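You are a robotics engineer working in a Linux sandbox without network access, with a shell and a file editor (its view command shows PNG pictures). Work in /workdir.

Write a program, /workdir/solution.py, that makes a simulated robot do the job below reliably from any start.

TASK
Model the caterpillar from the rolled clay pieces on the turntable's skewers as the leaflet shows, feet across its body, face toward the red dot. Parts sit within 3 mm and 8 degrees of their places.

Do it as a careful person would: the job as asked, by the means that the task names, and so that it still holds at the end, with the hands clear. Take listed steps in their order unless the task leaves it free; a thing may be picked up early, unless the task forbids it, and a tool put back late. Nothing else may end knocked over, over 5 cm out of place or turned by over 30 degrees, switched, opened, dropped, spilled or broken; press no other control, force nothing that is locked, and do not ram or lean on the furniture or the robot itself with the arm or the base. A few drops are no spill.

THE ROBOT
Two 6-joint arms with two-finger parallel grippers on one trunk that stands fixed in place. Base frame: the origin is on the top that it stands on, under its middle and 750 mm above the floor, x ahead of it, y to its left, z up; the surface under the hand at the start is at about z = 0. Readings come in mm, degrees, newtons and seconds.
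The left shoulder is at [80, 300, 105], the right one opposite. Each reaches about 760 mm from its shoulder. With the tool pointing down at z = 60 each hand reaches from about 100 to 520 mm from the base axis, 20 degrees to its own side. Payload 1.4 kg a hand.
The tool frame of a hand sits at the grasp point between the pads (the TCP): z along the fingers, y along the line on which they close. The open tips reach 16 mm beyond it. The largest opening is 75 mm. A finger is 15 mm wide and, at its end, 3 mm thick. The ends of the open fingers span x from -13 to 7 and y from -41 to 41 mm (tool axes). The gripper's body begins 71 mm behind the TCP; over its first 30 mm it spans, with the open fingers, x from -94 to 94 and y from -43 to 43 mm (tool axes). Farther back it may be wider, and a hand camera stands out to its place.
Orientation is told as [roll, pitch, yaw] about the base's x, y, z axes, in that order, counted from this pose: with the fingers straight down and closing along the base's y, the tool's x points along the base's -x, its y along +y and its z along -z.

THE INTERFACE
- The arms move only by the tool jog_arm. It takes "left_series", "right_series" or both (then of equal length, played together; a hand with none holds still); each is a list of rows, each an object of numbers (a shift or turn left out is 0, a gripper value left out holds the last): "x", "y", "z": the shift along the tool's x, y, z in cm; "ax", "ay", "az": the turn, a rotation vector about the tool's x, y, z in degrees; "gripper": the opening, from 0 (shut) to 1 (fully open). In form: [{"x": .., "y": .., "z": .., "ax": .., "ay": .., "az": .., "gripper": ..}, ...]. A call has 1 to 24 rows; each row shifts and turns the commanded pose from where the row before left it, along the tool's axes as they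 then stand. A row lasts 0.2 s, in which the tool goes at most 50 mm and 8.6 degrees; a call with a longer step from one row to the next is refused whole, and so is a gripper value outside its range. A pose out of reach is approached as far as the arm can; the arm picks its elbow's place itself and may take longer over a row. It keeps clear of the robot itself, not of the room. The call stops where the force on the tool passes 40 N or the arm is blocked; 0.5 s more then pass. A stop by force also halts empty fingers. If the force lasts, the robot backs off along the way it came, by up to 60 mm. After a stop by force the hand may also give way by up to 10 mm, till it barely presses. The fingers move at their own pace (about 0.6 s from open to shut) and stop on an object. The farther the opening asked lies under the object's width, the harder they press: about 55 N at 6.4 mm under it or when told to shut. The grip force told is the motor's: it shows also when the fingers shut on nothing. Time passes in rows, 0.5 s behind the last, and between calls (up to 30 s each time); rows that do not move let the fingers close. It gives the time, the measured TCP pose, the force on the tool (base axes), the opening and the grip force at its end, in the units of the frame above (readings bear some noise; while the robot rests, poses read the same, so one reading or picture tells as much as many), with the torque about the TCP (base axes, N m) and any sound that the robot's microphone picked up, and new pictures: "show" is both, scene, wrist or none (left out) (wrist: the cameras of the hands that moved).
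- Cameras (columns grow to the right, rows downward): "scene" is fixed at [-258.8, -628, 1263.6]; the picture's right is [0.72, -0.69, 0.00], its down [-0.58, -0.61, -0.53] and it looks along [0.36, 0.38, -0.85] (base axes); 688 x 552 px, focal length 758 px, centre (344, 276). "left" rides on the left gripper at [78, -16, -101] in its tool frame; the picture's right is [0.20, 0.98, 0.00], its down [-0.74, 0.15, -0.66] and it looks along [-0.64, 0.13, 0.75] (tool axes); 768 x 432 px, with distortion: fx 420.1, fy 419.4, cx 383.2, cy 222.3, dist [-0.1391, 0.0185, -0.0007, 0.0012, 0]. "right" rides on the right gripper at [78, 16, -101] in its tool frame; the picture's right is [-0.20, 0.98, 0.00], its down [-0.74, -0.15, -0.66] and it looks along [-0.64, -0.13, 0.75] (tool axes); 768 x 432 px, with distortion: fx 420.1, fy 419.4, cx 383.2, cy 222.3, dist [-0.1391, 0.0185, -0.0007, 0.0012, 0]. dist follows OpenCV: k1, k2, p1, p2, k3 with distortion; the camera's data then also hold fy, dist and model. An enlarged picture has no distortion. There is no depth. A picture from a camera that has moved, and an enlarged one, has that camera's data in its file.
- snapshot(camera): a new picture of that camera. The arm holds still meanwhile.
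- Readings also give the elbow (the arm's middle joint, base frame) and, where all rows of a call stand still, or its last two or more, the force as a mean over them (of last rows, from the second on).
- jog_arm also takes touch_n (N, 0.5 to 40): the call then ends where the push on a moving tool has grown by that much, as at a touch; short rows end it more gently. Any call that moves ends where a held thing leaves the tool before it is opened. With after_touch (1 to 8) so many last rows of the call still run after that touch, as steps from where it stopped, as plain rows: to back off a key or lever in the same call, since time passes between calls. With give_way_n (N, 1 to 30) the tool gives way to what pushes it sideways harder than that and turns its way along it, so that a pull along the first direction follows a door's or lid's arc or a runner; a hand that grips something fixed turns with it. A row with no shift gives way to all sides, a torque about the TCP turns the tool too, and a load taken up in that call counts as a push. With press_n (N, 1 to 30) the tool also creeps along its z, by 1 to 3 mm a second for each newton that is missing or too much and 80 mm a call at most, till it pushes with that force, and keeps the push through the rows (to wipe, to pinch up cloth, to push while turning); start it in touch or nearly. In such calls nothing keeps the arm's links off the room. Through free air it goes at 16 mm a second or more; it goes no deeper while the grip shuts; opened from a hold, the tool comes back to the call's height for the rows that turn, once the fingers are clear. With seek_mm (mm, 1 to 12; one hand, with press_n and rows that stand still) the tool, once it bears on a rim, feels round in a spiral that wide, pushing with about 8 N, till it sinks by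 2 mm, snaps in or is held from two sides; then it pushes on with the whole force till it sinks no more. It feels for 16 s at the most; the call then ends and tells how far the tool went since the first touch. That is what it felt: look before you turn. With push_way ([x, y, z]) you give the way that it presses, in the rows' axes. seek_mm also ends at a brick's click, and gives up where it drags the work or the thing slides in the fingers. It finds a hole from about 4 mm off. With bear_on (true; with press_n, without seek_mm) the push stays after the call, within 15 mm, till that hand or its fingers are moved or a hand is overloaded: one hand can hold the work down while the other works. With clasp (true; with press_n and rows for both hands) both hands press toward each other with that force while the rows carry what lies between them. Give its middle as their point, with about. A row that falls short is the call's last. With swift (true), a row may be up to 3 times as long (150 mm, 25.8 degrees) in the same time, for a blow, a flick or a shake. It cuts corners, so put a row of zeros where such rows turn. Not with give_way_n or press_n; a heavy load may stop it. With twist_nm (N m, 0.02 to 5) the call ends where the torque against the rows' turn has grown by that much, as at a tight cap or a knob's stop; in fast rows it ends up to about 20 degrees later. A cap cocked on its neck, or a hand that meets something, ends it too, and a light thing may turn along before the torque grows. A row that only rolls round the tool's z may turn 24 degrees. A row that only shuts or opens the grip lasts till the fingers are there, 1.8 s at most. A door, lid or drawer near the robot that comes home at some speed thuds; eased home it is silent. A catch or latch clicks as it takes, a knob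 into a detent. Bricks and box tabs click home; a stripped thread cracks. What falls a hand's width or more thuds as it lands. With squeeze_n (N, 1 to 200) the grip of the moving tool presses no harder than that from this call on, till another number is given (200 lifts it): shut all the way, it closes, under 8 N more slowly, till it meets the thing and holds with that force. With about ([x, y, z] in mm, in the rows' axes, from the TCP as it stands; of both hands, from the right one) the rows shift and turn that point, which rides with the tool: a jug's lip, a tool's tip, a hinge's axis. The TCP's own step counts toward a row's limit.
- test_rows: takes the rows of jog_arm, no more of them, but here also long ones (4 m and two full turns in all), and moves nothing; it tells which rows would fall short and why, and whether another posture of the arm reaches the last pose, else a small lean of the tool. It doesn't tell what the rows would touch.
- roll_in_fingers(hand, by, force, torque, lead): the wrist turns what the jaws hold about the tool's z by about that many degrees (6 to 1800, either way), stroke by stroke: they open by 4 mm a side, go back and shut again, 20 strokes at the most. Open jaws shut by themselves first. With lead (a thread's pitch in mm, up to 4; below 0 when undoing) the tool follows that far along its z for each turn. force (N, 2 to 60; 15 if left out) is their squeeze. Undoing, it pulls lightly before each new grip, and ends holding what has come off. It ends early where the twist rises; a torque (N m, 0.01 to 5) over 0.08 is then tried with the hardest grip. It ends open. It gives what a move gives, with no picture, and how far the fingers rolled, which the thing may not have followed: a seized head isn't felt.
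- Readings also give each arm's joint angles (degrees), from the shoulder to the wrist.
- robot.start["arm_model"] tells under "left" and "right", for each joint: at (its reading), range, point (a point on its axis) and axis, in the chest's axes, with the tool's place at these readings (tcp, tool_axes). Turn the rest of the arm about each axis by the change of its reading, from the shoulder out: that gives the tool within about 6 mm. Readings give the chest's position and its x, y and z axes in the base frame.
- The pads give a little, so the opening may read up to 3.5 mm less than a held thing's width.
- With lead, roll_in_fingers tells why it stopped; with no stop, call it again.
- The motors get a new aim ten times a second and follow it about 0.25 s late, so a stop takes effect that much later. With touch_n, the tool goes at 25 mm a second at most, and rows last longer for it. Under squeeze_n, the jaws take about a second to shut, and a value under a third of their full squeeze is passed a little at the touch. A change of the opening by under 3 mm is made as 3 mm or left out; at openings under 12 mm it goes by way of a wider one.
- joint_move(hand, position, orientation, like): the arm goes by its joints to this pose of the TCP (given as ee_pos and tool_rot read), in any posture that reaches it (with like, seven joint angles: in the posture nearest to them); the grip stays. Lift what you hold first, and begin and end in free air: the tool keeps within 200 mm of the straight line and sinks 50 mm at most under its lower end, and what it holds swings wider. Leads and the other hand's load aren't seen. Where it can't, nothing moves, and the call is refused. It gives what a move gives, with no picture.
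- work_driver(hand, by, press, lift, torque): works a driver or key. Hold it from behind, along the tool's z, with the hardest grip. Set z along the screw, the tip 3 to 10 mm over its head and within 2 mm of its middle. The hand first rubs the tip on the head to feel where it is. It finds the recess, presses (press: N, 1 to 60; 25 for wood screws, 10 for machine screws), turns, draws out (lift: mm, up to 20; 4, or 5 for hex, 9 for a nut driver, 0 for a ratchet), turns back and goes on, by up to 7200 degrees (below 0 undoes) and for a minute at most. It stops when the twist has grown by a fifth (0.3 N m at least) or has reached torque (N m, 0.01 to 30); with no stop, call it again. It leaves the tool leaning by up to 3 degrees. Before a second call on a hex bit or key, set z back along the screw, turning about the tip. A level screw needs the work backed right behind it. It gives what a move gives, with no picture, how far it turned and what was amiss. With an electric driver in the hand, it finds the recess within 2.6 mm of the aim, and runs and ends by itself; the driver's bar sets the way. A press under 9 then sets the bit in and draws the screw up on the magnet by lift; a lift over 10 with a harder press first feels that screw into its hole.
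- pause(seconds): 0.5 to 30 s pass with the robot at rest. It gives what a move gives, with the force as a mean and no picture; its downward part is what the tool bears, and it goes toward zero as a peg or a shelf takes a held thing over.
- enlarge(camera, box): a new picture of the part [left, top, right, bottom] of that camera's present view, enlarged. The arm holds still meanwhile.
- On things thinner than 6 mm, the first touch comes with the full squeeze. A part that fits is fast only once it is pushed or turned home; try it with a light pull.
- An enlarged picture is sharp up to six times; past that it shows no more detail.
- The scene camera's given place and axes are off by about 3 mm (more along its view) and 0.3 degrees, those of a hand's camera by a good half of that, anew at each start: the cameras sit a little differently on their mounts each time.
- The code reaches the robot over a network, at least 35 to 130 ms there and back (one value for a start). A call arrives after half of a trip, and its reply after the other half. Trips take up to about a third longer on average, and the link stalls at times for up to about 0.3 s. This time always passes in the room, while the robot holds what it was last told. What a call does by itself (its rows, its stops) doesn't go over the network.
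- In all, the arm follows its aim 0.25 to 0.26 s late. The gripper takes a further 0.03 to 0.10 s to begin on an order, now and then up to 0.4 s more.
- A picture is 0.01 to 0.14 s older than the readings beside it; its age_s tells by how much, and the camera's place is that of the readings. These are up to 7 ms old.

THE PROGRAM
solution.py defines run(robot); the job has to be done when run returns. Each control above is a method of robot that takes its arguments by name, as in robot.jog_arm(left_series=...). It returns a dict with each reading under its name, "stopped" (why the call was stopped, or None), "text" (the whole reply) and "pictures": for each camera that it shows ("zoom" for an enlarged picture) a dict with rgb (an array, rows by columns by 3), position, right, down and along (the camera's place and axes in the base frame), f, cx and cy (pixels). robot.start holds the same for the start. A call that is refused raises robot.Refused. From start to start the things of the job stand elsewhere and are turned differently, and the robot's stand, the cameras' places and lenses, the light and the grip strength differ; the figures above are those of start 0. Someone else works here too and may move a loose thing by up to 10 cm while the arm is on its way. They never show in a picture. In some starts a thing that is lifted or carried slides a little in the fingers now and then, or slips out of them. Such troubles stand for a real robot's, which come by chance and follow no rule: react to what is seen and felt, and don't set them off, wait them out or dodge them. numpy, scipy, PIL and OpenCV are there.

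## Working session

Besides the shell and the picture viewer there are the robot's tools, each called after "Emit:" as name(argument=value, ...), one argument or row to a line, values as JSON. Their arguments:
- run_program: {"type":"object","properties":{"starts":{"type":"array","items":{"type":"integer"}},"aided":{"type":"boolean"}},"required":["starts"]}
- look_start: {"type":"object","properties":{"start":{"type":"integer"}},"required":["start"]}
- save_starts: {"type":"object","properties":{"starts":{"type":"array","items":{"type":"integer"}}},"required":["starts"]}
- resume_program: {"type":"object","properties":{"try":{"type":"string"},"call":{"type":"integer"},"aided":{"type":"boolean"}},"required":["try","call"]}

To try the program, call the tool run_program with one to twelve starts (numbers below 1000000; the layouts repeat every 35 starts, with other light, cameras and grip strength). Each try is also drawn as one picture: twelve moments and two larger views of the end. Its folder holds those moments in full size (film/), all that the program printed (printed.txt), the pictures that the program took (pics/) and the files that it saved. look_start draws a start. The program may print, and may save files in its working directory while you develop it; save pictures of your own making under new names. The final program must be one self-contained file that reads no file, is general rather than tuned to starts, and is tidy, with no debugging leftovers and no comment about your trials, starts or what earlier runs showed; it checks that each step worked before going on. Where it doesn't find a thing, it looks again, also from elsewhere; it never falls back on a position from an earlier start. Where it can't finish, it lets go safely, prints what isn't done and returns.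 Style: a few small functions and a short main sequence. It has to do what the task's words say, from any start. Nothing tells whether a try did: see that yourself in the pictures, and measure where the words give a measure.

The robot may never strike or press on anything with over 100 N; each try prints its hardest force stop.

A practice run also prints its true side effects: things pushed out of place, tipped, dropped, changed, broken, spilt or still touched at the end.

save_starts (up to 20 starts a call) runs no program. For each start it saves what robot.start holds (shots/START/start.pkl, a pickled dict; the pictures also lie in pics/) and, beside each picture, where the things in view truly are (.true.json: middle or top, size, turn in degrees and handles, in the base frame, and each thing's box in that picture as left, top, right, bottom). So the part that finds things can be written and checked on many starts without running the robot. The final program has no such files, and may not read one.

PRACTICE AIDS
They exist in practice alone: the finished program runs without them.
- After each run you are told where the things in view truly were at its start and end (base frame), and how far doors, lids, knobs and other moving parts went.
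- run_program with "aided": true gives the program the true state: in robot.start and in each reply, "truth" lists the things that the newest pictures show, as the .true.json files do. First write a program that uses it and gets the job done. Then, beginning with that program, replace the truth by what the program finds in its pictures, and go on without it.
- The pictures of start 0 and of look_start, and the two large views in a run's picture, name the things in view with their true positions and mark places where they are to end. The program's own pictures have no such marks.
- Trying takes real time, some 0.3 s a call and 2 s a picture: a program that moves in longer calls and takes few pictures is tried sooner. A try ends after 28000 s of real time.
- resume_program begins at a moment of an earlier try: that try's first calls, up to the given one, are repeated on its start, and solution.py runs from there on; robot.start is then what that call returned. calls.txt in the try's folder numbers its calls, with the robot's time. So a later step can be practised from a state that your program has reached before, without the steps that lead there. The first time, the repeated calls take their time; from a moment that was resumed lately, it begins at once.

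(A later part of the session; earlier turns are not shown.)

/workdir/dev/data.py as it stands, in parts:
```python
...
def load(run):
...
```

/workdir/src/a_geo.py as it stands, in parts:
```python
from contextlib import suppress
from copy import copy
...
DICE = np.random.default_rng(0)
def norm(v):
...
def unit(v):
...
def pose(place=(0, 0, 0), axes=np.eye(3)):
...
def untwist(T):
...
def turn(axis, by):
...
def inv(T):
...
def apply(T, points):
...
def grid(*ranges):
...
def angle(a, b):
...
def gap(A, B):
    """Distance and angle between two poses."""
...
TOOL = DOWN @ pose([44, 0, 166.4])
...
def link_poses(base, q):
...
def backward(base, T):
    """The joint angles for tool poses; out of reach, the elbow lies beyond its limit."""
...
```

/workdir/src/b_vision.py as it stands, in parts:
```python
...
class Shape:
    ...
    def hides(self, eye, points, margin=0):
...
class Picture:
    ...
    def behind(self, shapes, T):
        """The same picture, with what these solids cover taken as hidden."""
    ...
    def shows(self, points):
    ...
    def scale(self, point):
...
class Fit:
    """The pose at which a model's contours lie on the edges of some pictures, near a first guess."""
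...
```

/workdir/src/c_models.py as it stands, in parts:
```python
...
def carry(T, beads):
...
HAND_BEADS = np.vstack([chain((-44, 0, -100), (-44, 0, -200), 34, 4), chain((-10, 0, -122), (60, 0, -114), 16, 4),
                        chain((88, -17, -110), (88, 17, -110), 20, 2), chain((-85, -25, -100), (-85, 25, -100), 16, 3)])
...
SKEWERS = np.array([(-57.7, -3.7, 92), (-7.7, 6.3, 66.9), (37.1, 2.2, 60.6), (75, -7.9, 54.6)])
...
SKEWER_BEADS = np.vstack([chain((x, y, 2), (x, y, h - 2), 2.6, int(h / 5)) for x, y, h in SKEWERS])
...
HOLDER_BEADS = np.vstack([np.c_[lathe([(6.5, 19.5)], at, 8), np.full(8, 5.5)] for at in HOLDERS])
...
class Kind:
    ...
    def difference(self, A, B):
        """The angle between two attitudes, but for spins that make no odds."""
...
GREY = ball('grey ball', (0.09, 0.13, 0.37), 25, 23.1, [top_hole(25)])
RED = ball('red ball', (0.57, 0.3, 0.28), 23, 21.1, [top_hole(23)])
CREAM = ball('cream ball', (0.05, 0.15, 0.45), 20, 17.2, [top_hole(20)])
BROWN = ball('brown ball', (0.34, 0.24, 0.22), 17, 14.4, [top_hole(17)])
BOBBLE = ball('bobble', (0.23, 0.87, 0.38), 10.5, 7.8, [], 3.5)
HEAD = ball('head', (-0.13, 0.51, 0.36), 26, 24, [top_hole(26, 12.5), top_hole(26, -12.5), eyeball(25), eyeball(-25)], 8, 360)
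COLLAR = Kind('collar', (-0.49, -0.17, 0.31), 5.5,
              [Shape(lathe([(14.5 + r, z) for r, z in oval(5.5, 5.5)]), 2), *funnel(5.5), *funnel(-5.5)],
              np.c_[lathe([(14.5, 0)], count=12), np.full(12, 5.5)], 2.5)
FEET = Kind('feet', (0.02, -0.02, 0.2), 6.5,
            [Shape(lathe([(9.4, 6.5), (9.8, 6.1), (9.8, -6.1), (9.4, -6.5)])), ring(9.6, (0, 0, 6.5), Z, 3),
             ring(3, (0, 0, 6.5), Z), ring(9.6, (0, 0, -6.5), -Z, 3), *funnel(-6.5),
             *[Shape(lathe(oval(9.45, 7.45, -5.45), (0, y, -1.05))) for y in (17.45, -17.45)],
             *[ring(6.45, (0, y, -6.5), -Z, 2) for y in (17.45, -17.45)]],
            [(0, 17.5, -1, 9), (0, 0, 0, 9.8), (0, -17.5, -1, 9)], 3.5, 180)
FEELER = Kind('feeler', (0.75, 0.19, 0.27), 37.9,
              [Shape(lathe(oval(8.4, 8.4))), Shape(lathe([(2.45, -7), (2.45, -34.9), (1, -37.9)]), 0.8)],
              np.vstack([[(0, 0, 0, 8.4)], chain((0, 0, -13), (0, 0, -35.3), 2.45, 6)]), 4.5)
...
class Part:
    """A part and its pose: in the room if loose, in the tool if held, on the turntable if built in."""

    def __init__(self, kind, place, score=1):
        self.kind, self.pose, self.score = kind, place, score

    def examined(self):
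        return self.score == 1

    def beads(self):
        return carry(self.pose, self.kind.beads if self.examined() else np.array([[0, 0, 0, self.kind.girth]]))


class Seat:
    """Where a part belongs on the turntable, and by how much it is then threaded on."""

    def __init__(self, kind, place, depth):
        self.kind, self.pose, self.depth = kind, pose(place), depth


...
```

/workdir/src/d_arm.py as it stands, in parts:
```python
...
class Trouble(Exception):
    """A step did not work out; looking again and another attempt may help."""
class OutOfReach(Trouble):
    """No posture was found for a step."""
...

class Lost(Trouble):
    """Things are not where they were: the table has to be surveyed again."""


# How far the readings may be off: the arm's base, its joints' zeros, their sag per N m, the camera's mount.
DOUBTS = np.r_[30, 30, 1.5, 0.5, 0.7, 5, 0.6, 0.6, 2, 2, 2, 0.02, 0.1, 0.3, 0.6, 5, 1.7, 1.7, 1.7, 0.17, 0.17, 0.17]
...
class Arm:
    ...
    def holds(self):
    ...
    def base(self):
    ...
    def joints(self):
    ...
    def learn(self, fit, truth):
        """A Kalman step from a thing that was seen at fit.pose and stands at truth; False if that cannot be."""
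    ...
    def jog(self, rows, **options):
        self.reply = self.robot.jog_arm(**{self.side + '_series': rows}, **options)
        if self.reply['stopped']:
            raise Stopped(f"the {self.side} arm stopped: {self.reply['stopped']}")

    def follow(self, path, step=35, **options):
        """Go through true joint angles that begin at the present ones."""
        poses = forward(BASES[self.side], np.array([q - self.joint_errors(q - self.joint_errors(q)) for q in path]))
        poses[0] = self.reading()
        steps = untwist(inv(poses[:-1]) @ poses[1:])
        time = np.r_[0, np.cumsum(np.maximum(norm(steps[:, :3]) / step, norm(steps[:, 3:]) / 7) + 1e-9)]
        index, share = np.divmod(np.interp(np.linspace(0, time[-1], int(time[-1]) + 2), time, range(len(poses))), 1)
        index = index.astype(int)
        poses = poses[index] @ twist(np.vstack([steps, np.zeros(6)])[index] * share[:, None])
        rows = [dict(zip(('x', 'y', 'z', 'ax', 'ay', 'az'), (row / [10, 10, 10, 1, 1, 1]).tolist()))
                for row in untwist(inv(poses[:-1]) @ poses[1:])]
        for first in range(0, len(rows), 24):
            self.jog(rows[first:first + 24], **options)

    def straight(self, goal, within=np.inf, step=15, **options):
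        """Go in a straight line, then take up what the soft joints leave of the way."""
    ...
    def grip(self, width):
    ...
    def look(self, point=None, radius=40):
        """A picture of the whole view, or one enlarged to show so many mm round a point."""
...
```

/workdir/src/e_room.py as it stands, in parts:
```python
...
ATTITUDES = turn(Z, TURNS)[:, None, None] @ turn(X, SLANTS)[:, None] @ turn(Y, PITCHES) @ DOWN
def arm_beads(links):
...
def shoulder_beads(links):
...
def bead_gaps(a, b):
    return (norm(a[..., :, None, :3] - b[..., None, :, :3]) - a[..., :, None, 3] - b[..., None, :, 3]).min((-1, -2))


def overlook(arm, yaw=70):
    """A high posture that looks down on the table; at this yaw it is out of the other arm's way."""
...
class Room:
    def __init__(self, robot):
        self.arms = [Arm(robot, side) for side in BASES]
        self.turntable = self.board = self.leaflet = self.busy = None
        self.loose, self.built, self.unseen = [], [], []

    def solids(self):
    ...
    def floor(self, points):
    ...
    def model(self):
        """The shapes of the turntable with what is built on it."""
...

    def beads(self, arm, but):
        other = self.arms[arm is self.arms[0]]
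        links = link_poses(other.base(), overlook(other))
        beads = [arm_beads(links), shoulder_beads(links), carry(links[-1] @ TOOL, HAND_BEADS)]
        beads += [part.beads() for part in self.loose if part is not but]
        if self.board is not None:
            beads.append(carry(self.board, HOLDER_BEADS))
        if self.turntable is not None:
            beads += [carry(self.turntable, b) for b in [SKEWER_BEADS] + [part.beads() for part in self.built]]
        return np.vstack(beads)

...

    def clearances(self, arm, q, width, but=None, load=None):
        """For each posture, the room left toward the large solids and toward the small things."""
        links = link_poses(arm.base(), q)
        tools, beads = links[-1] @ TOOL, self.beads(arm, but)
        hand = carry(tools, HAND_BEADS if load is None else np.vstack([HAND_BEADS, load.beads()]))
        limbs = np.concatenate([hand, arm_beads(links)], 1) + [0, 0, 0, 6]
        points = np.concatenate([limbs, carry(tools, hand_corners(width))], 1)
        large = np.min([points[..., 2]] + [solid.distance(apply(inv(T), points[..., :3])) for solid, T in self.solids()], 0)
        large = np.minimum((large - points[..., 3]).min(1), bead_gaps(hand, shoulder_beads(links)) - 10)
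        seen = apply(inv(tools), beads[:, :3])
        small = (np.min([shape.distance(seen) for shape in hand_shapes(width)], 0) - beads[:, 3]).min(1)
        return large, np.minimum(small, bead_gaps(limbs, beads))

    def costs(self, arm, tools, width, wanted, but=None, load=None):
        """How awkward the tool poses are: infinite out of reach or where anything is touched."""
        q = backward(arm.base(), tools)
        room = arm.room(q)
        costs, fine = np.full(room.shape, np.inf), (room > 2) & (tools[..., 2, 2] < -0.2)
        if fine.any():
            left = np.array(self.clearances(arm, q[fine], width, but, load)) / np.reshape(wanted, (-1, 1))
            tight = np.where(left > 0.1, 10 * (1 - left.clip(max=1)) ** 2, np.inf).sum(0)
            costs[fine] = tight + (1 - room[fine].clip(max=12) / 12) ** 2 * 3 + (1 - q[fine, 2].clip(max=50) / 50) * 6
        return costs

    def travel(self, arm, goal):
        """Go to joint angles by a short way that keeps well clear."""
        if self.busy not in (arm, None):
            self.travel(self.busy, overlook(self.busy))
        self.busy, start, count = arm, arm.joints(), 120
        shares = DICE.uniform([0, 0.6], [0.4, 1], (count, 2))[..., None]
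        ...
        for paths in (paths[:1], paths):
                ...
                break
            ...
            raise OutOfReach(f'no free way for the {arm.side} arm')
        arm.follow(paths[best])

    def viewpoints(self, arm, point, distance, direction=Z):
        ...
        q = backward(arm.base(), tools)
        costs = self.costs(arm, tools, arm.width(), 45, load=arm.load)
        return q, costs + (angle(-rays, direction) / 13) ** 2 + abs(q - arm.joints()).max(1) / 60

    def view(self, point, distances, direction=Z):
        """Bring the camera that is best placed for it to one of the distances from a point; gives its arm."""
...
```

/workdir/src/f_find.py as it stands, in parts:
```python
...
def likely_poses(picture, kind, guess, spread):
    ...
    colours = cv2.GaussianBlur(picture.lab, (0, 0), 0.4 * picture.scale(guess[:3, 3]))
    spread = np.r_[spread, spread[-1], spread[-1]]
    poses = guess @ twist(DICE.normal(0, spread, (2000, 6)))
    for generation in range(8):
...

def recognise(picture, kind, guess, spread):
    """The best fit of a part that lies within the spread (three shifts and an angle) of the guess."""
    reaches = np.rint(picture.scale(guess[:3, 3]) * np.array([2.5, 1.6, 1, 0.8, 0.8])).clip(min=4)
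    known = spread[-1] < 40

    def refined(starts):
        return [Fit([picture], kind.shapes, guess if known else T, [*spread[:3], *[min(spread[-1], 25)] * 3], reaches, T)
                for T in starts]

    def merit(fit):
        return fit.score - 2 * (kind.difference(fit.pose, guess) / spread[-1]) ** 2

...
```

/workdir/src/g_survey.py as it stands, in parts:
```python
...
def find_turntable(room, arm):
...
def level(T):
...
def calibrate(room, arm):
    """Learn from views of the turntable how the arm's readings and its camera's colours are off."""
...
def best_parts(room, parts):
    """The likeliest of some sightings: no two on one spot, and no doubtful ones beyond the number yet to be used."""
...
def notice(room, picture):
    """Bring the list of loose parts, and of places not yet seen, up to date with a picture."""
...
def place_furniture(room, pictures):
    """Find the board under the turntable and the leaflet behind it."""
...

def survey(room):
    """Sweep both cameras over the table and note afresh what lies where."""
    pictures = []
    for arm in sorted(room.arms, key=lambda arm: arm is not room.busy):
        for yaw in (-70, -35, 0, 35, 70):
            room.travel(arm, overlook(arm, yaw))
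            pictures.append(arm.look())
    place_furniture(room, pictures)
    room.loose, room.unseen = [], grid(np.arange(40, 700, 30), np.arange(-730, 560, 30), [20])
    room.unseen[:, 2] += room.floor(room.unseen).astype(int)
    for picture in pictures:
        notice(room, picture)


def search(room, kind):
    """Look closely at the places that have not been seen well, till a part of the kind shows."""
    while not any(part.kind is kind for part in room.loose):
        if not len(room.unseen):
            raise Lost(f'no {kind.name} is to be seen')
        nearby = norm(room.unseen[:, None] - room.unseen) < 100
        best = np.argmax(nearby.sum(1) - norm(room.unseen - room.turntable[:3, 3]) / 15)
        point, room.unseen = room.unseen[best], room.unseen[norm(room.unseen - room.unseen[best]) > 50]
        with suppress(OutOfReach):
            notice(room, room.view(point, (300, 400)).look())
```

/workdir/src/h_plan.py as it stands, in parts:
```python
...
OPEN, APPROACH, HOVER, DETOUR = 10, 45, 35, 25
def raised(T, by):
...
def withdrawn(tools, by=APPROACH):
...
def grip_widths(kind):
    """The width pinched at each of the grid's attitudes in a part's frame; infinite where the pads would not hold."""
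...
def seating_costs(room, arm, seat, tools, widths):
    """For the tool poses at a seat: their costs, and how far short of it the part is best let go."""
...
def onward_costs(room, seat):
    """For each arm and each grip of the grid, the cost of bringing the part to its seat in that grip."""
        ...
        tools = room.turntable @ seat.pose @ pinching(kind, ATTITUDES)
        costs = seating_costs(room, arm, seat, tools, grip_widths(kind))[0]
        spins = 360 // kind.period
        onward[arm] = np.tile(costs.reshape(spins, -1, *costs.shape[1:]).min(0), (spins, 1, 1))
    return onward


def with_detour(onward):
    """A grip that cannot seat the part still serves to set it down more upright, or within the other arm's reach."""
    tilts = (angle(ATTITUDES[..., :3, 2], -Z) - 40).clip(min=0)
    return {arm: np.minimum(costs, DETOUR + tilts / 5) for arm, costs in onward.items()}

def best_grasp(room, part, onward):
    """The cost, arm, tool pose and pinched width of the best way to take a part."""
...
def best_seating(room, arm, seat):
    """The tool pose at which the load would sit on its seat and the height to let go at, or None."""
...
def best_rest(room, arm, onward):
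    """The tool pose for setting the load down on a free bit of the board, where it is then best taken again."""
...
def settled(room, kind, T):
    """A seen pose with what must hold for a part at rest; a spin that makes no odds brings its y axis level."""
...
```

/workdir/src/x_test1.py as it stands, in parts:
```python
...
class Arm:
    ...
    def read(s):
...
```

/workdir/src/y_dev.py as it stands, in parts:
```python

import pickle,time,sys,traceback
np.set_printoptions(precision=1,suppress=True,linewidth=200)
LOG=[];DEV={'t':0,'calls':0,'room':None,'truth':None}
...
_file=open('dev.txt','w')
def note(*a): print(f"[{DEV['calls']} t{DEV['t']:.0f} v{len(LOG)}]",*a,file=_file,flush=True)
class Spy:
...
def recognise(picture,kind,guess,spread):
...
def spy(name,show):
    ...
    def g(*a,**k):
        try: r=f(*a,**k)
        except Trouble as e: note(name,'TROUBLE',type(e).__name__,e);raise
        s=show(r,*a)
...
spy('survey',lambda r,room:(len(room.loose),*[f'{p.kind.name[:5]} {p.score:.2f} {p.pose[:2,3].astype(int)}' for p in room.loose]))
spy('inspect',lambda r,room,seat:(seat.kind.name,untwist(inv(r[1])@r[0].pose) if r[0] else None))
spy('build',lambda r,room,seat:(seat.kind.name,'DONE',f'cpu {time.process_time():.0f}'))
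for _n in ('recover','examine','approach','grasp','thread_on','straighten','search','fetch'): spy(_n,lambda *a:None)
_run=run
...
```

```bash
cd /workdir && grep -E "survey|TROUBLE|STOP|SOUND" runs/014_start7/dev.txt runs/014_start10/dev.txt | cut -c1-420; grep -n "examine" runs/014_start7/dev.txt | tail -42 | cut -c1-150
```

```text
runs/014_start7/dev.txt:[73 t130 v29] survey 15 bobbl 0.71 [ 178 -222] feele 0.71 [ 178 -188] cream 0.69 [540 262] bobbl 0.69 [ 302 -478] colla 0.68 [ 298 -398] feele 0.65 [ 260 -284] bobbl 0.63 [ 376 -352] feet 0.63 [406 300] feet 0.60 [306 292] head 0.58 [ 432 -308] red b 0.56 [282 158] brown 0.55 [450 176] grey  0.53 [224 242] feet 0.52 [240 330] feet 0.44 [190 130]
runs/014_start7/dev.txt:[291 t439 v83] STOP stopped in row 5 (right hand): the held thing left the tool; the commanded pose is now the measured one
runs/014_start7/dev.txt:[291 t439 v83] thread_on TROUBLE Stopped the right arm stopped: stopped in row 5 (right hand): the held thing left the tool; the commanded pose is now the measured one
runs/014_start7/dev.txt:[331 t523 v99] examine TROUBLE Trouble the red ball cannot be made out
runs/014_start7/dev.txt:[331 t523 v99] fetch TROUBLE Trouble the red ball cannot be made out
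runs/014_start7/dev.txt:[417 t654 v128] examine TROUBLE Trouble the cream ball cannot be made out
runs/014_start7/dev.txt:[417 t654 v128] fetch TROUBLE Trouble the cream ball cannot be made out
runs/014_start7/dev.txt:[448 t731 v144] examine TROUBLE Trouble the cream ball cannot be made out
runs/014_start7/dev.txt:[448 t731 v144] fetch TROUBLE Trouble the cream ball cannot be made out
runs/014_start7/dev.txt:[474 t781 v160] examine TROUBLE Trouble the cream ball cannot be made out
runs/014_start7/dev.txt:[474 t781 v160] fetch TROUBLE Trouble the cream ball cannot be made out
runs/014_start7/dev.txt:[502 t839 v176] examine TROUBLE Trouble the cream ball cannot be made out
runs/014_start7/dev.txt:[502 t839 v176] fetch TROUBLE Trouble the cream ball cannot be made out
runs/014_start7/dev.txt:[530 t897 v192] examine TROUBLE Trouble the cream ball cannot be made out
runs/014_start7/dev.txt:[530 t897 v192] fetch TROUBLE Trouble the cream ball cannot be made out
runs/014_start7/dev.txt:[561 t964 v209] examine TROUBLE Trouble the cream ball cannot be made out
runs/014_start7/dev.txt:[561 t964 v209] fetch TROUBLE Trouble the cream ball cannot be made out
runs/014_start7/dev.txt:[587 t1011 v225] examine TROUBLE Trouble the cream ball cannot be made out
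runs/014_start7/dev.txt:[587 t1011 v225] fetch TROUBLE Trouble the cream ball cannot be made out
runs/014_start7/dev.txt:[619 t1089 v241] examine TROUBLE Trouble the cream ball cannot be made out
runs/014_start7/dev.txt:[619 t1089 v241] fetch TROUBLE Trouble the cream ball cannot be made out
runs/014_start7/dev.txt:[619 t1089 v241] build TROUBLE Trouble the cream ball cannot be made out
runs/014_start10/dev.txt:[73 t127 v29] survey 15 bobbl 0.75 [ 328 -528] feele 0.69 [ 216 -128] colla 0.69 [ 468 -372] feele 0.68 [ 294 -430] feet 0.66 [304 204] bobbl 0.65 [ 324 -362] feet 0.65 [302 262] cream 0.64 [474 252] bobbl 0.63 [ 188 -400] red b 0.59 [636 152] grey  0.52 [404 254] brown 0.51 [220 216] head 0.51 [ 206 -462] feet 0.45 [154 -60] feet 0.42 [196 368]
200:[465 t762 v154]    examine cream ball q0.21 m0 at [ 410.4 -159.    68.8] tilt 102 moved [ 2.4 -5.   5.6] 102.4 true [632.0, 206.0, 20.0] 106 52.0
201:[468 t768 v156]    examine cream ball q0.24 m0 at [ 409.1 -127.6   66.2] tilt 61 moved [-4.9  0.4  3. ] 61.1 true [632.0, 206.0, 20.0] 106 52.0
202:[471 t773 v158]    examine cream ball q0.27 m0 at [ 399.8 -125.6   51.2] tilt 24 moved [ -0.2  -5.6 -12. ] 24.0 true [632.0, 206.0, 20.0] 106 52.0
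203:[474 t781 v160]    examine cream ball q0.34 m1 at [333.4 -48.1  60.5] tilt 10 moved [ 3.4 -2.1 -2.7] 9.7 true [632.0, 206.0, 20.0] 106 52.0
204:[474 t781 v160] examine TROUBLE Trouble the cream ball cannot be made out
209:[486 t804 v166]    examine cream ball q0.07 m0 at [400.2 -17.1  62. ] tilt 74 moved [ 0.2  0.9 -1.2] 74.4 true [632.0, 206.0, 20.0] 106 52.0
210:[490 t816 v168]    examine cream ball q0.22 m0 at [368.4  49.3  66.4] tilt 84 moved [2.4 1.3 3.2] 84.2 true [632.0, 206.0, 20.0] 106 52.0
211:[493 t822 v170]    examine cream ball q0.23 m0 at [355.2  42.8  66.7] tilt 55 moved [-10.8  -5.2   3.5] 54.7 true [632.0, 206.0, 20.0] 106 52.0
212:[496 t827 v172]    examine cream ball q0.06 m0 at [358.8  48.   52.7] tilt 41 moved [ -7.2   0.  -10.5] 40.6 true [632.0, 206.0, 20.0] 106 52.0
213:[499 t832 v174]    examine cream ball q0.34 m0 at [297.3 -27.8  63.5] tilt 59 moved [ 1.3 -1.8  0.3] 58.8 true [632.0, 206.0, 20.0] 106 52.0
214:[502 t839 v176]    examine cream ball q0.23 m0 at [307.5   8.7  70. ] tilt 28 moved [-4.5  4.7  6.8] 27.7 true [632.0, 206.0, 20.0] 106 52.0
215:[502 t839 v176] examine TROUBLE Trouble the cream ball cannot be made out
220:[513 t855 v182]    examine cream ball q0.14 m0 at [402.9 -16.2  67. ] tilt 115 moved [0.9 1.8 3.8] 114.5 true [632.0, 206.0, 20.0] 106 52.0
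221:[517 t868 v184]    examine cream ball q0.08 m0 at [406.2 -20.4  73.7] tilt 86 moved [ 4.2 -2.4 10.5] 85.6 true [632.0, 206.0, 20.0] 106 52.0
222:[521 t880 v186]    examine cream ball q0.30 m0 at [362.6  48.4  60.7] tilt 30 moved [-1.4 -1.6 -2.5] 29.8 true [632.0, 206.0, 20.0] 106 52.0
223:[524 t887 v188]    examine cream ball q0.23 m0 at [356.4  43.1  65.2] tilt 55 moved [-7.6 -6.9  2. ] 55.4 true [632.0, 206.0, 20.0] 106 52.0
224:[527 t892 v190]    examine cream ball q0.08 m0 at [362.   51.3  71.1] tilt 58 moved [-2.   1.3  7.9] 58.1 true [632.0, 206.0, 20.0] 106 52.0
225:[530 t897 v192]    examine cream ball q0.24 m0 at [364.9  47.   72.2] tilt 31 moved [ 0.9 -3.   9. ] 31.5 true [632.0, 206.0, 20.0] 106 52.0
226:[530 t897 v192] examine TROUBLE Trouble the cream ball cannot be made out
231:[544 t926 v199]    examine cream ball q0.12 m0 at [399.7 -20.   66.8] tilt 71 moved [-0.3 -2.   3.6] 71.2 true [632.0, 206.0, 20.0] 106 52.0
232:[547 t930 v201]    examine cream ball q0.24 m0 at [ 394.1 -149.    65.9] tilt 66 moved [-1.9  1.   2.7] 66.2 true [632.0, 206.0, 20.0] 106 52.0
233:[550 t936 v203]    examine cream ball q0.09 m0 at [340.4 -72.5  65.9] tilt 35 moved [ 2.4 -0.5  2.7] 34.7 true [632.0, 206.0, 20.0] 106 52.0
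234:[554 t947 v205]    examine cream ball q0.18 m0 at [330.8 -64.9  54.2] tilt 35 moved [-7.2  7.1 -9. ] 34.9 true [632.0, 206.0, 20.0] 106 52.0
235:[557 t953 v207]    examine cream ball q0.20 m0 at [318.3 -42.2  71. ] tilt 21 moved [-5.7  1.8  7.8] 20.6 true [632.0, 206.0, 20.0] 106 52.0
236:[561 t964 v209]    examine cream ball q0.12 m0 at [330.6 -44.1  62.6] tilt 25 moved [ 6.6 -0.1 -0.6] 24.6 true [632.0, 206.0, 20.0] 106 52.0
237:[561 t964 v209] examine TROUBLE Trouble the cream ball cannot be made out
242:[572 t982 v215]    examine cream ball q0.28 m0 at [ 362.3 -146.    82.7] tilt 32 moved [-3.7  6.  19.5] 31.8 true [632.0, 206.0, 20.0] 106 52.0
243:[575 t988 v217]    examine cream ball q0.15 m0 at [415.  -91.9  64.1] tilt 40 moved [-1.   0.1  0.9] 40.0 true [632.0, 206.0, 20.0] 106 52.0
244:[578 t995 v219]    examine cream ball q0.18 m0 at [413.3 -92.4  70.9] tilt 47 moved [-2.7 -0.4  7.7] 46.8 true [632.0, 206.0, 20.0] 106 52.0
245:[581 t999 v221]    examine cream ball q0.17 m0 at [328.  -65.   64.4] tilt 74 moved [-0.  -1.   1.2] 73.7 true [632.0, 206.0, 20.0] 106 52.0
246:[584 t1005 v223]    examine cream ball q0.23 m0 at [ 376.1 -123.5   62.2] tilt 42 moved [ 2.1  0.5 -1. ] 41.8 true [632.0, 206.0, 20.0] 106 52.0
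247:[587 t1011 v225]    examine cream ball q0.23 m0 at [ 365.9 -120.7   65.3] tilt 113 moved [-8.1  3.3  2.1] 112.6 true [632.0, 206.0, 20.0] 106 52.0
248:[587 t1011 v225] examine TROUBLE Trouble the cream ball cannot be made out
253:[599 t1032 v231]    examine cream ball q0.12 m0 at [405.8 -16.3  53.4] tilt 85 moved [-0.2  3.7 -9.8] 85.5 true [632.0, 206.0, 20.0] 106 52.0
254:[602 t1038 v233]    examine cream ball q0.21 m0 at [438.7 -94.3  68. ] tilt 51 moved [0.7 7.7 4.8] 51.0 true [632.0, 206.0, 20.0] 106 52.0
255:[605 t1044 v235]    examine cream ball q0.17 m0 at [ 313.5 -120.8   59.1] tilt 110 moved [-6.5  5.2 -4.1] 110.5 true [632.0, 206.0, 20.0] 106 52.0
256:[611 t1067 v237]    examine cream ball q0.05 m0 at [ 317.  -118.7   60.2] tilt 44 moved [-3.   7.3 -3. ] 44.4 true [632.0, 206.0, 20.0] 106 52.0
257:[614 t1072 v239]    examine cream ball q0.31 m0 at [ 375.  -114.    64.3] tilt 2 moved [3.  2.  1.1] 3.6 true [632.0, 206.0, 20.0] 106 52.0
258:[619 t1089 v241]    examine cream ball q0.20 m0 at [324.2 -21.4  62.3] tilt 43 moved [-1.8 -1.4 -0.9] 42.9 true [632.0, 206.0, 20.0] 106 52.0
259:[619 t1089 v241] examine TROUBLE Trouble the cream ball cannot be made out
284:    return examine(room, max((p for p in room.loose if p.kind is kind), key=lambda p: p.score + DICE.uniform(0, 0.1)))
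288:  File "solution.py", line 1132, in examine
```

```bash
cd /workdir && cp -r src /tmp/src_c4 && rm src/x_*.py && python3 - <<'E'
import re
def sub(f,a,b,n=1):
    s=open('src/'+f).read(); assert s.count(a)>=1,(f,a); open('src/'+f,'w').write(s.replace(a,b) if n==0 else s.replace(a,b,n))
sub('a_geo.py','from contextlib import suppress','''"""Model the clay caterpillar on the turntable's skewers.

The hand cameras do all the seeing: models of the things are fitted to the edges in their pictures. Views of the
turntable first teach each arm how its readings are off. Then each part in the leaflet's order is found, taken (and
regripped if it lies the wrong way), threaded on and inspected. The steps are at the end of this file.
"""
from contextlib import suppress''')
s=open('src/c_models.py').read()
i=s.index('class Seat:')
s=s[:i]+'''class Seat(Part):
    """Where a part belongs on the turntable, by how much it is then threaded on, and how it is best let go."""

    def __init__(self, kind, place, depth, lean=0):
        super().__init__(kind, pose(place))
        self.depth, self.lean = depth, pose(-kind.foot * Z) @ turn(Y, lean) @ pose(kind.foot * Z)


def skewered(kind, skewer, bottom):
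    x, y, tip = SKEWERS[skewer]
    return Seat(kind, (x, y, bottom + kind.foot), tip - bottom)


def planted(side):
    """A feeler is loose in its hole, so it is leant inward, where the higher rim holds it more upright."""
    return Seat(FEELER, (SKEWERS[0, 0] + 12.5 * side, SKEWERS[0, 1], 142.6), 14.5, -2.1 * side)


HEAD_SEAT = skewered(HEAD, 0, 71.8)
SEATS = [*[skewered(FEET, i, 0) for i in range(4)],
         *[skewered(kind, i, 13) for i, kind in enumerate([GREY, RED, CREAM, BROWN])],
         skewered(BOBBLE, 1, 56.7), skewered(BOBBLE, 2, 49.8), skewered(BOBBLE, 3, 43.9),
         skewered(COLLAR, 0, 60.8), HEAD_SEAT, planted(-1), planted(1)]
'''
open('src/c_models.py','w').write(s)
sub('c_models.py','''    """A part and its pose: in the room if loose, in the tool if held, on the turntable if built in."""''','''    """A part, its pose (in the room if loose, in the tool if held) and how sure that is, up to 1."""''')
sub('d_arm.py','''class Lost(Trouble):
    """Things are not where they were: the table has to be surveyed again."""


''','')
sub('d_arm.py','''        self.reply = self.robot.jog_arm(**{self.side + '_series': rows}, **options)
''','''        try:
            self.reply = self.robot.jog_arm(**{self.side + '_series': rows}, **options)
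        except self.robot.Refused as refusal:
            raise Trouble(f'the {self.side} arm refused: {refusal}') from refusal
''')
# room
sub('e_room.py','''    return (norm(a[..., :, None, :3] - b[..., None, :, :3]) - a[..., :, None, 3] - b[..., None, :, 3]).min((-1, -2))''',
'''    return np.min([(norm(bead[:, None, :3] - b[..., :3]) - b[..., 3]).min(1) - bead[:, 3] for bead in a.swapaxes(0, 1)], 0)''')
s=open('src/e_room.py').read()
i,j=s.index('    def beads(self, arm, but):'),s.index('    def clearances(')
s=s[:i]+'''    def built_parts(self, but=None):
        parts = [Part(seat.kind, self.turntable @ seat.pose) for seat in self.built]
        return [part for part in parts if but is None or gap(part.pose, but.pose)[0] > 8]

    def beads(self, arm, but):
        other = self.arms[arm is self.arms[0]]
        links = link_poses(other.base(), overlook(other))
        beads = [arm_beads(links), shoulder_beads(links), carry(links[-1] @ TOOL, HAND_BEADS)]
        beads += [carry(T, b) for T, b in [(self.board, HOLDER_BEADS), (self.turntable, SKEWER_BEADS)] if T is not None]
        return np.vstack(beads + [part.beads() for part in self.loose + self.built_parts(but) if part is not but])

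    def in_sight(self, eye, points):
        """Which points neither the furniture, the model nor the robot hides."""
        beads = np.vstack([shoulder_beads(link_poses(arm.base(), arm.joints())) for arm in self.arms]
                          + [part.beads() for part in self.built_parts()])
        rays = unit(points - eye)[:, None]
        along = (rays * (beads[:, :3] - eye)).sum(-1).clip(0, norm(points - eye)[:, None])
        hidden = [solid.hides(apply(inv(T), eye), apply(inv(T), points), -1) for solid, T in self.solids()]
        return ~np.any(hidden, 0) & (norm(eye + rays * along[..., None] - beads[:, :3]) > beads[:, 3]).all(1)

    def sees(self, picture, points):
        return picture.shows(points) & self.in_sight(picture.pose[:3, 3], points)

'''+s[j:]
open('src/e_room.py','w').write(s)
sub('e_room.py','tools[..., 2, 2] < -0.2','tools[..., 2, 2] < 0.1')
sub('e_room.py','        arm.follow(paths[best])','        arm.follow(paths[best], 25 if arm.load else 35)')
sub('e_room.py','''        costs = self.costs(arm, tools, arm.width(), 45, load=arm.load)
''','''        costs = self.costs(arm, tools, arm.width(), 45, load=arm.load) + 30 * ~self.in_sight(point, point - distance * rays)
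''')
sub('d_arm.py','def follow(self, path, step=35, **options):','def follow(self, path, step, **options):')
# find
sub('f_find.py','''    spread = np.r_[spread, spread[-1], spread[-1]]
''','')
sub('f_find.py','''    """The best fit of a part that lies within the spread (three shifts and an angle) of the guess."""
    reaches = np.rint(picture.scale(guess[:3, 3]) * np.array([2.5, 1.6, 1, 0.8, 0.8])).clip(min=4)
    known = spread[-1] < 40

    def refined(starts):
        return [Fit([picture], kind.shapes, guess if known else T, [*spread[:3], *[min(spread[-1], 25)] * 3], reaches, T)
                for T in starts]
''','''    """The best fit of a part that lies within the spread (across and along its axis, tilt, spin) of the guess."""
    reaches = np.rint(picture.scale(guess[:3, 3]) * np.array([2.5, 1.6, 1, 0.8, 0.8])).clip(min=4)
    spread = np.repeat(spread, [2, 1, 2, 1])
    known = spread[3] < 40

    def refined(starts):
        return [Fit([picture], kind.shapes, guess if known else T, spread.clip(max=25), reaches, T) for T in starts]
''')
sub('f_find.py','(kind.difference(fit.pose, guess) / spread[-1]) ** 2','(kind.difference(fit.pose, guess) / spread[5]) ** 2')
# survey
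s=open('src/g_survey.py').read()
i=s.index('def survey(room):')
s=s[:i]+'''def survey(room):
    """Find the turntable again, sweep both cameras over the table and note afresh what lies where."""
    seen, pictures = level(find_turntable(room, room.busy).pose), []
    if np.greater(gap(seen, room.turntable), (5, 2)).any():
        room.turntable = seen
    for arm in sorted(room.arms, key=lambda arm: arm is not room.busy):
        for yaw in (-70, -35, 0, 35, 70):
            room.travel(arm, overlook(arm, yaw))
            pictures.append(arm.look())
    place_furniture(room, pictures)
    room.loose, room.unseen = [], grid(np.arange(40, 700, 30), np.arange(-730, 560, 30), [20])
    room.unseen[:, 2] += room.floor(room.unseen).astype(int)
    for picture in pictures:
        notice(room, picture)


def search(room):
    """Look closely at the next of the places that have not been seen well."""
    nearby = norm(room.unseen[:, None] - room.unseen) < 100
    point = room.unseen[np.argmax(nearby.sum(1) - norm(room.unseen - room.turntable[:3, 3]) / 15)]
    room.unseen = room.unseen[norm(room.unseen - point) > 50]
    with suppress(OutOfReach):
        notice(room, room.view(point, (300, 400)).look())
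'''
open('src/g_survey.py','w').write(s)
# plan
sub('h_plan.py','''        costs = seating_costs(room, arm, seat, tools, grip_widths(kind))[0]
        spins = 360 // kind.period
        onward[arm] = np.tile(costs.reshape(spins, -1, *costs.shape[1:]).min(0), (spins, 1, 1))
    return onward
''','''        costs = seating_costs(room, arm, seat, tools, grip_widths(kind))[0]
        spins = 360 // kind.period
        costs = np.tile(costs.reshape(spins, -1, *costs.shape[1:]).min(0), (spins, 1, 1))
        onward[arm] = np.mean([np.minimum(np.roll(costs, slip, -1), costs + 12) for slip in (-1, 0, 1)], 0)
    return onward


def any_grip(arms):
    return dict.fromkeys(arms, np.zeros(ATTITUDES.shape[:3]))
''')
E
cat > src/i_task.py <<'E'


# ---------------------------------------------------------------- the steps

def is_sure(kind, fit):
    doubt = np.sqrt(np.diag(np.linalg.inv(fit.certainty)))[3:5].max()
    return kind in (BOBBLE, FEELER) or fit.marks > (kind is HEAD) and doubt < 5


def examine(room, part):
    """Look closely at a sighted part, from more sides till it is sure which way it lies. None if it is not there."""
    kind, found = part.kind, []
    for bearing, slant in zip(DICE.uniform(0, 360) + np.array([0, 90, 210, 330]), (8, 50, 50, 50)):
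        place = part.pose[:3, 3]
        arm = room.view(place, (200, 250, 320), apply(turn(Z, bearing) @ turn(Y, slant), Z))
        notice(room, arm.look())
        nearby = {norm(p.pose[:3, 3] - place): p for p in room.loose if p.kind is kind}
        part = nearby[min(nearby)] if min(nearby, default=np.inf) < 25 else part
        fit = recognise(arm.look(part.pose[:3, 3], kind.radius + 10), kind, pose(part.pose[:3, 3]), [4, 8, 100, 100])
        if fit.quality > 0.55:
            found = [Part(kind, settled(room, kind, fit.pose), 1 if is_sure(kind, fit) else 0.9)]
        if found[0].examined() if found else fit.quality < 0.4:
            break
    room.loose = best_parts(room, found + [other for other in room.loose if other is not part])
    return found[0] if found else None


def find(room, kind):
    """Examine the likeliest sighting of a kind; failing that, survey anew and then search the hidden places."""
    for attempt in range(60):
        sightings = [part for part in room.loose if part.kind is kind]
        part = sightings and examine(room, max(sightings, key=lambda part: part.score + DICE.uniform(0, 0.1)))
        if part:
            return part
        if attempt == 0:
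            survey(room)
        elif len(room.unseen):
            search(room)
        else:
            break
    raise Trouble(f'no {kind.name} is to be seen')


def look_again(room, arm, part, spread):
    """The pose of a part that should be near where it was; None if it is not."""
    picture = arm.look(part.pose[:3, 3], part.kind.radius + 10)
    for other in room.built_parts(part):
        picture = picture.behind(other.kind.solids, other.pose)
    fit = recognise(picture, part.kind, part.pose, spread)
    return fit.pose if fit.quality > 0.5 else None


def ease(arm, goal, within=1):
    """Go gently to a pose near things; True if the tool got there, or touched only just short of it."""
    for _ in range(2):
        with suppress(Stopped):
            arm.straight(goal, within, touch_n=10)
        if gap(arm.tool(), goal)[0] < 4:
            return True
    return False


def approach(room, part, onward):
    """Bring open fingers before a part and see that it lies as planned; gives the arm, its goal and the part's width."""
    kind = part.kind
    for _ in range(3):
        cost, arm, tool, width = best_grasp(room, part, onward)
        if np.isinf(cost):
            raise OutOfReach(f'no way to take the {kind.name}')
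        arm.grip(width + OPEN)
        room.travel(arm, backward(arm.base(), withdrawn(tool)))
        doubt = 25 if kind is FEELER else 8
        planned, seen = part.pose, look_again(room, arm, part, [3, 2, doubt, doubt])
        if seen is None:
            break
        part.pose = seen if kind is not FEELER else settled(room, kind, seen)
        if gap(seen, planned)[0] < 6 and (kind.difference(seen, planned) < 8 or not part.examined()):
            return arm, pose(seen[:3, 3] - planned[:3, 3]) @ tool, width
    raise Trouble(f'the {kind.name} does not lie as it did')


def grasp(room, part, onward):
    arm, tool, width = approach(room, part, onward)
    arm.straight(withdrawn(tool, 20), 2)
    if ease(arm, tool):
        arm.grip(0)
        if abs(arm.width() + 1.5 - width) < 4:
            arm.load = Part(part.kind, inv(arm.tool()) @ part.pose)
            arm.load.pose[1, 3] = 0
            return arm
    release(arm, width)
    raise Trouble(f'the fingers missed the {part.kind.name}')


def release(arm, width):
    arm.load = None
    arm.grip(width + OPEN)
    arm.straight(withdrawn(arm.tool()))


def measure_load(room, arm):
    """See how the part sits in the fingers; gives by how much that has changed."""
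    kind, before = arm.load.kind, arm.load.pose
    seen = look_again(room, arm, Part(kind, arm.tool() @ before), [3, 3, 12, 12]) if arm.holds() else None
    if seen is None:
        raise Trouble(f'the {kind.name} has slipped')
    arm.load.pose = inv(arm.tool()) @ seen
    return gap(arm.load.pose, before)[0], kind.difference(arm.load.pose, before)


def set_down(room, arm, onward):
    tool = best_rest(room, arm, onward)
    room.travel(arm, backward(arm.base(), raised(tool, APPROACH)))
    ease(arm, tool)
    room.loose.append(Part(arm.load.kind, pose((arm.tool() @ arm.load.pose)[:3, 3]), 0.9))
    release(arm, arm.width())


def fetch(room, seat):
    """Take up a part in a grip that can seat it, setting it down and taking it anew till it is so."""
    for _ in range(7):
        part, onward = find(room, seat.kind), onward_costs(room, seat)
        arm = grasp(room, part, with_detour(onward) if part.examined() else any_grip(room.arms))
        room.loose.remove(part)
        arm.straight(raised(arm.tool(), APPROACH))
        measure_load(room, arm)
        if part.examined() and best_seating(room, arm, seat):
            return arm
        set_down(room, arm, onward)
    raise Trouble(f'no grip serves to seat the {seat.kind.name}')


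def sight_turntable(room, arm):
    """Where the turntable stands as this camera sees it from here."""
    fit = Fit([arm.look()], room.model(), room.turntable, [2.5, 0.6], (10, 6, 4, 3))
    if fit.quality < 0.55:
        raise Trouble('the turntable is not where it was')
    return fit.pose


def sight_seat(room, arm, seat):
    """The seat's pose as the camera sees it from here: a feeler goes by the head, all else by the turntable."""
    turntable = sight_turntable(room, arm)
    if seat.kind is not FEELER:
        return turntable @ seat.pose
    head = turntable @ HEAD_SEAT.pose
    picture = arm.look(head[:3, 3], 36)
    if arm.load:
        picture = picture.behind(FEELER.solids, arm.tool() @ arm.load.pose)
    fit = recognise(picture, HEAD, head, [1.5, 1.5, 2, 5])
    if fit.quality < 0.5:
        raise Trouble('the head cannot be made out')
    return pose((fit.pose @ inv(HEAD_SEAT.pose) @ seat.pose)[:3, 3], turntable[:3, :3])


def tool_for(arm, goal):
    """The tool pose that brings the load to a goal with the least turn."""
    period = arm.load.kind.period
    tools = goal @ turn(Z, np.arange(0, 360, period if period > 15 else 1)) @ inv(arm.load.pose)
    return tools[gap(tools, arm.tool())[1].argmin()]


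def thread_on(room, arm, seat):
    """Line the load up over its seat, see that it threads on, lower it and let go."""
    tool, height = best_seating(room, arm, seat)
    room.travel(arm, backward(arm.base(), raised(tool, seat.depth + HOVER)))
    for _ in range(4):
        measure_load(room, arm)
        goal = sight_seat(room, arm, seat) @ seat.lean
        arm.straight(raised(tool_for(arm, goal), seat.depth + 8), 1.5)
        measure_load(room, arm)
        tool, entered = tool_for(arm, goal), max(seat.depth - 8, height)
        arm.straight(raised(tool, seat.depth + 3), 0.7)
        if ease(arm, raised(tool, entered), 1.5) and np.less(measure_load(room, arm), (3, 10)).all():
            for above in np.linspace(entered, height, 2 + int(seat.depth / 20))[1:]:
                ease(arm, raised(tool, above), 0.9 if seat.lean[0, 2] else 2)
            room.built.append(seat)
            return release(arm, arm.width())
        arm.straight(raised(tool, seat.depth + HOVER))
    raise Trouble(f'the {seat.kind.name} does not thread on')


def inspect(room, seat):
    """The part that is on a seat, if any, and whether it sits true."""
    kind = seat.kind
    arm = room.view((room.turntable @ seat.pose)[:3, 3], (200, 250, 320), 1.2 * Z - room.turntable[:3, 1])
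    goal = sight_seat(room, arm, seat)
    spread = [2.5, 1.5, 6, 6] if kind is FEELER else [1, 4, 4, 30]
    seen = look_again(room, arm, Part(kind, goal), spread)
    if seen is None or norm((seen - goal)[:2, 3]) > 7 or angle(seen[:3, 2], Z) > 25:
        return None, False
    true = (norm((seen - goal)[:2, 3]) < 2.6 and (seen - goal)[2, 3] < 2.5
            and (kind.period == 15 or kind.difference(seen, goal) < 5))
    return Part(kind, seen), true


def straighten(room, seat, part):
    """Take hold of a part on its seat, and turn or press it home."""
    arm = grasp(room, part, any_grip(room.arms))
    try:
        measure_load(room, arm)
        ease(arm, raised(tool_for(arm, sight_seat(room, arm, seat) @ seat.lean), 0.5), 0.8)
    finally:
        release(arm, arm.width())


def complete(room, seat):
    """Have the seat's part sit true on it; True if it did already."""
    for attempt in range(5):
        part, true = inspect(room, seat) if attempt or seat in room.begun else (None, False)
        room.begun.add(seat)
        room.built = [other for other in room.built if other is not seat] + [seat] * bool(part)
        if true:
            return attempt == 0
        if part:
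            straighten(room, seat, part)
        else:
            thread_on(room, fetch(room, seat), seat)
    raise Trouble(f'the {seat.kind.name} does not sit true')


def back_off(arm):
    """Rise straight up, as far as the arm can, to above the skewers."""
    for height in (240, 200, 160, 120, 80):
        with suppress(OutOfReach):
            return arm.straight(raised(arm.tool(), max(height - arm.tool()[2, 3], 10)))


def recover(room):
    """Get clear, find out what has moved, and empty the hand."""
    back_off(room.busy)
    for arm in room.arms:
        if arm.load:
            arm.grip(0)
            arm.load = arm.load if arm.holds() else None
    survey(room)
    for arm in room.arms:
        if arm.load:
            set_down(room, arm, any_grip([arm]))


def build(room, seat):
    """Complete a seat, with new attempts after any trouble."""
    for attempt in range(10):
        try:
            if attempt:
                recover(room)
            return complete(room, seat) and attempt == 0
        except Trouble as trouble:
            print(f'{trouble}; looking again')
    raise Trouble(f'the {seat.kind.name} could not be set in its place')


def prepare(room):
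    """Calibrate both arms on the turntable and survey the table; begin anew if things move meanwhile."""
    for _ in range(5):
        try:
            room.turntable = None
            for arm in room.arms:
                room.travel(arm, overlook(arm))
            for arm in room.arms:
                calibrate(room, arm)
            if not room.arms[0].learn(find_turntable(room, room.arms[0]), room.turntable):
                raise Trouble('the turntable was moved')
            return survey(room)
        except Trouble as trouble:
            print(f'{trouble}; looking again')
    raise Trouble('the table could not be surveyed')


def review(room):
    """Go over the parts that can turn or lean, till none of them needs a touch."""
    for _ in range(4):
        if all([build(room, seat) for seat in SEATS if seat.kind in (FEET, HEAD, FEELER)]):
            return
    raise Trouble('some parts do not stay true')


def give_up(room, trouble):
    missing = ', '.join(seat.kind.name for seat in SEATS if seat not in room.built)
    print(f'Not done: {trouble}. Still to be put on: {missing or "nothing"}.')
    for _ in range(3):
        with suppress(Trouble):
            if any(arm.load for arm in room.arms):
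                recover(room)


def run(robot):
    room = Room(robot)
    try:
        prepare(room)
        for seat in SEATS:
            build(room, seat)
        review(room)
    except Trouble as trouble:
        give_up(room, trouble)
    with suppress(Trouble):
        room.travel(room.busy, overlook(room.busy))
E
sed -i 's/self.loose, self.built, self.unseen = \[\], \[\], \[\]/self.loose, self.built, self.unseen, self.begun = [], [], [], set()/' src/e_room.py
python3 - <<'E'
s=open('/workdir/src/y_dev.py').read()
s=s.replace("spy('inspect',lambda r,room,seat:(seat.kind.name,untwist(inv(r[1])@r[0].pose) if r[0] else None))",
"spy('inspect',lambda r,room,seat:(seat.kind.name,r[1],(untwist(inv(DEV['goal'])@r[0].pose)) if r[0] else None))\nspy('sight_seat',lambda r,*a:DEV.update(goal=r))")
s=s.replace("f'cpu {time.process_time():.0f}'","f'cpu {time.process_time():.0f} rss {resource.getrusage(0).ru_maxrss//1024}'").replace('import pickle,time','import resource,pickle,time')
s=s.replace("for _n in ('recover','examine','approach','grasp','thread_on','straighten','search','fetch'): spy(_n,lambda *a:None)","for _n in ('recover','complete'): spy(_n,lambda *a:None)\nfor _n in ('straighten','search'): spy(_n,lambda *a:('done',))")
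s=s.replace("note(*a): print(f\"[{DEV['calls']} t{DEV['t']:.0f} v{len(LOG)}]\"","note(*a): print(f\"[{DEV['calls']} t{DEV['t']:.0f} v{len(LOG)-1}]\"")
s=s.replace("except Trouble as e: note(name,'TROUBLE',type(e).__name__,e);raise","except Trouble as e: note(name,'TROUBLE',type(e).__name__,e,[f.name for f in traceback.extract_tb(e.__traceback__) if f.name!='g']);raise")
open('/workdir/src/y_dev.py','w').write(s)
E
./mk.sh; cat /tmp/p1.py
```

```text
1495 solution.py
exec(open('/workdir/dev/lib.py').read())
room=fake(0)
for y,yaw in ((-56,-90),(-256,-90),(-51,163)):
    room.turntable=pose([376,y,46])@turn(Z,yaw);room.board=pose([356,y,0]);room.leaflet=room.board@pose([167.5,-14,0]);room.built=[]
    print('turntable',y,yaw)
    for seat in SEATS:
        t0=time.time();on=onward_costs(room,seat)
        out=[]
        for arm in room.arms:
            c=on[arm][:,3].min(0);ok=PITCHES[c<DETOUR]
            out.append(f"{arm.side} best {c.min():.1f} at {PITCHES[c.argmin()]} range {ok.min() if len(ok) else ''}..{ok.max() if len(ok) else ''}")
        print(f'{seat.kind.name:11}',f'{time.time()-t0:.1f}s',*out)
        room.built.append(Part(seat.kind,seat.pose))
```

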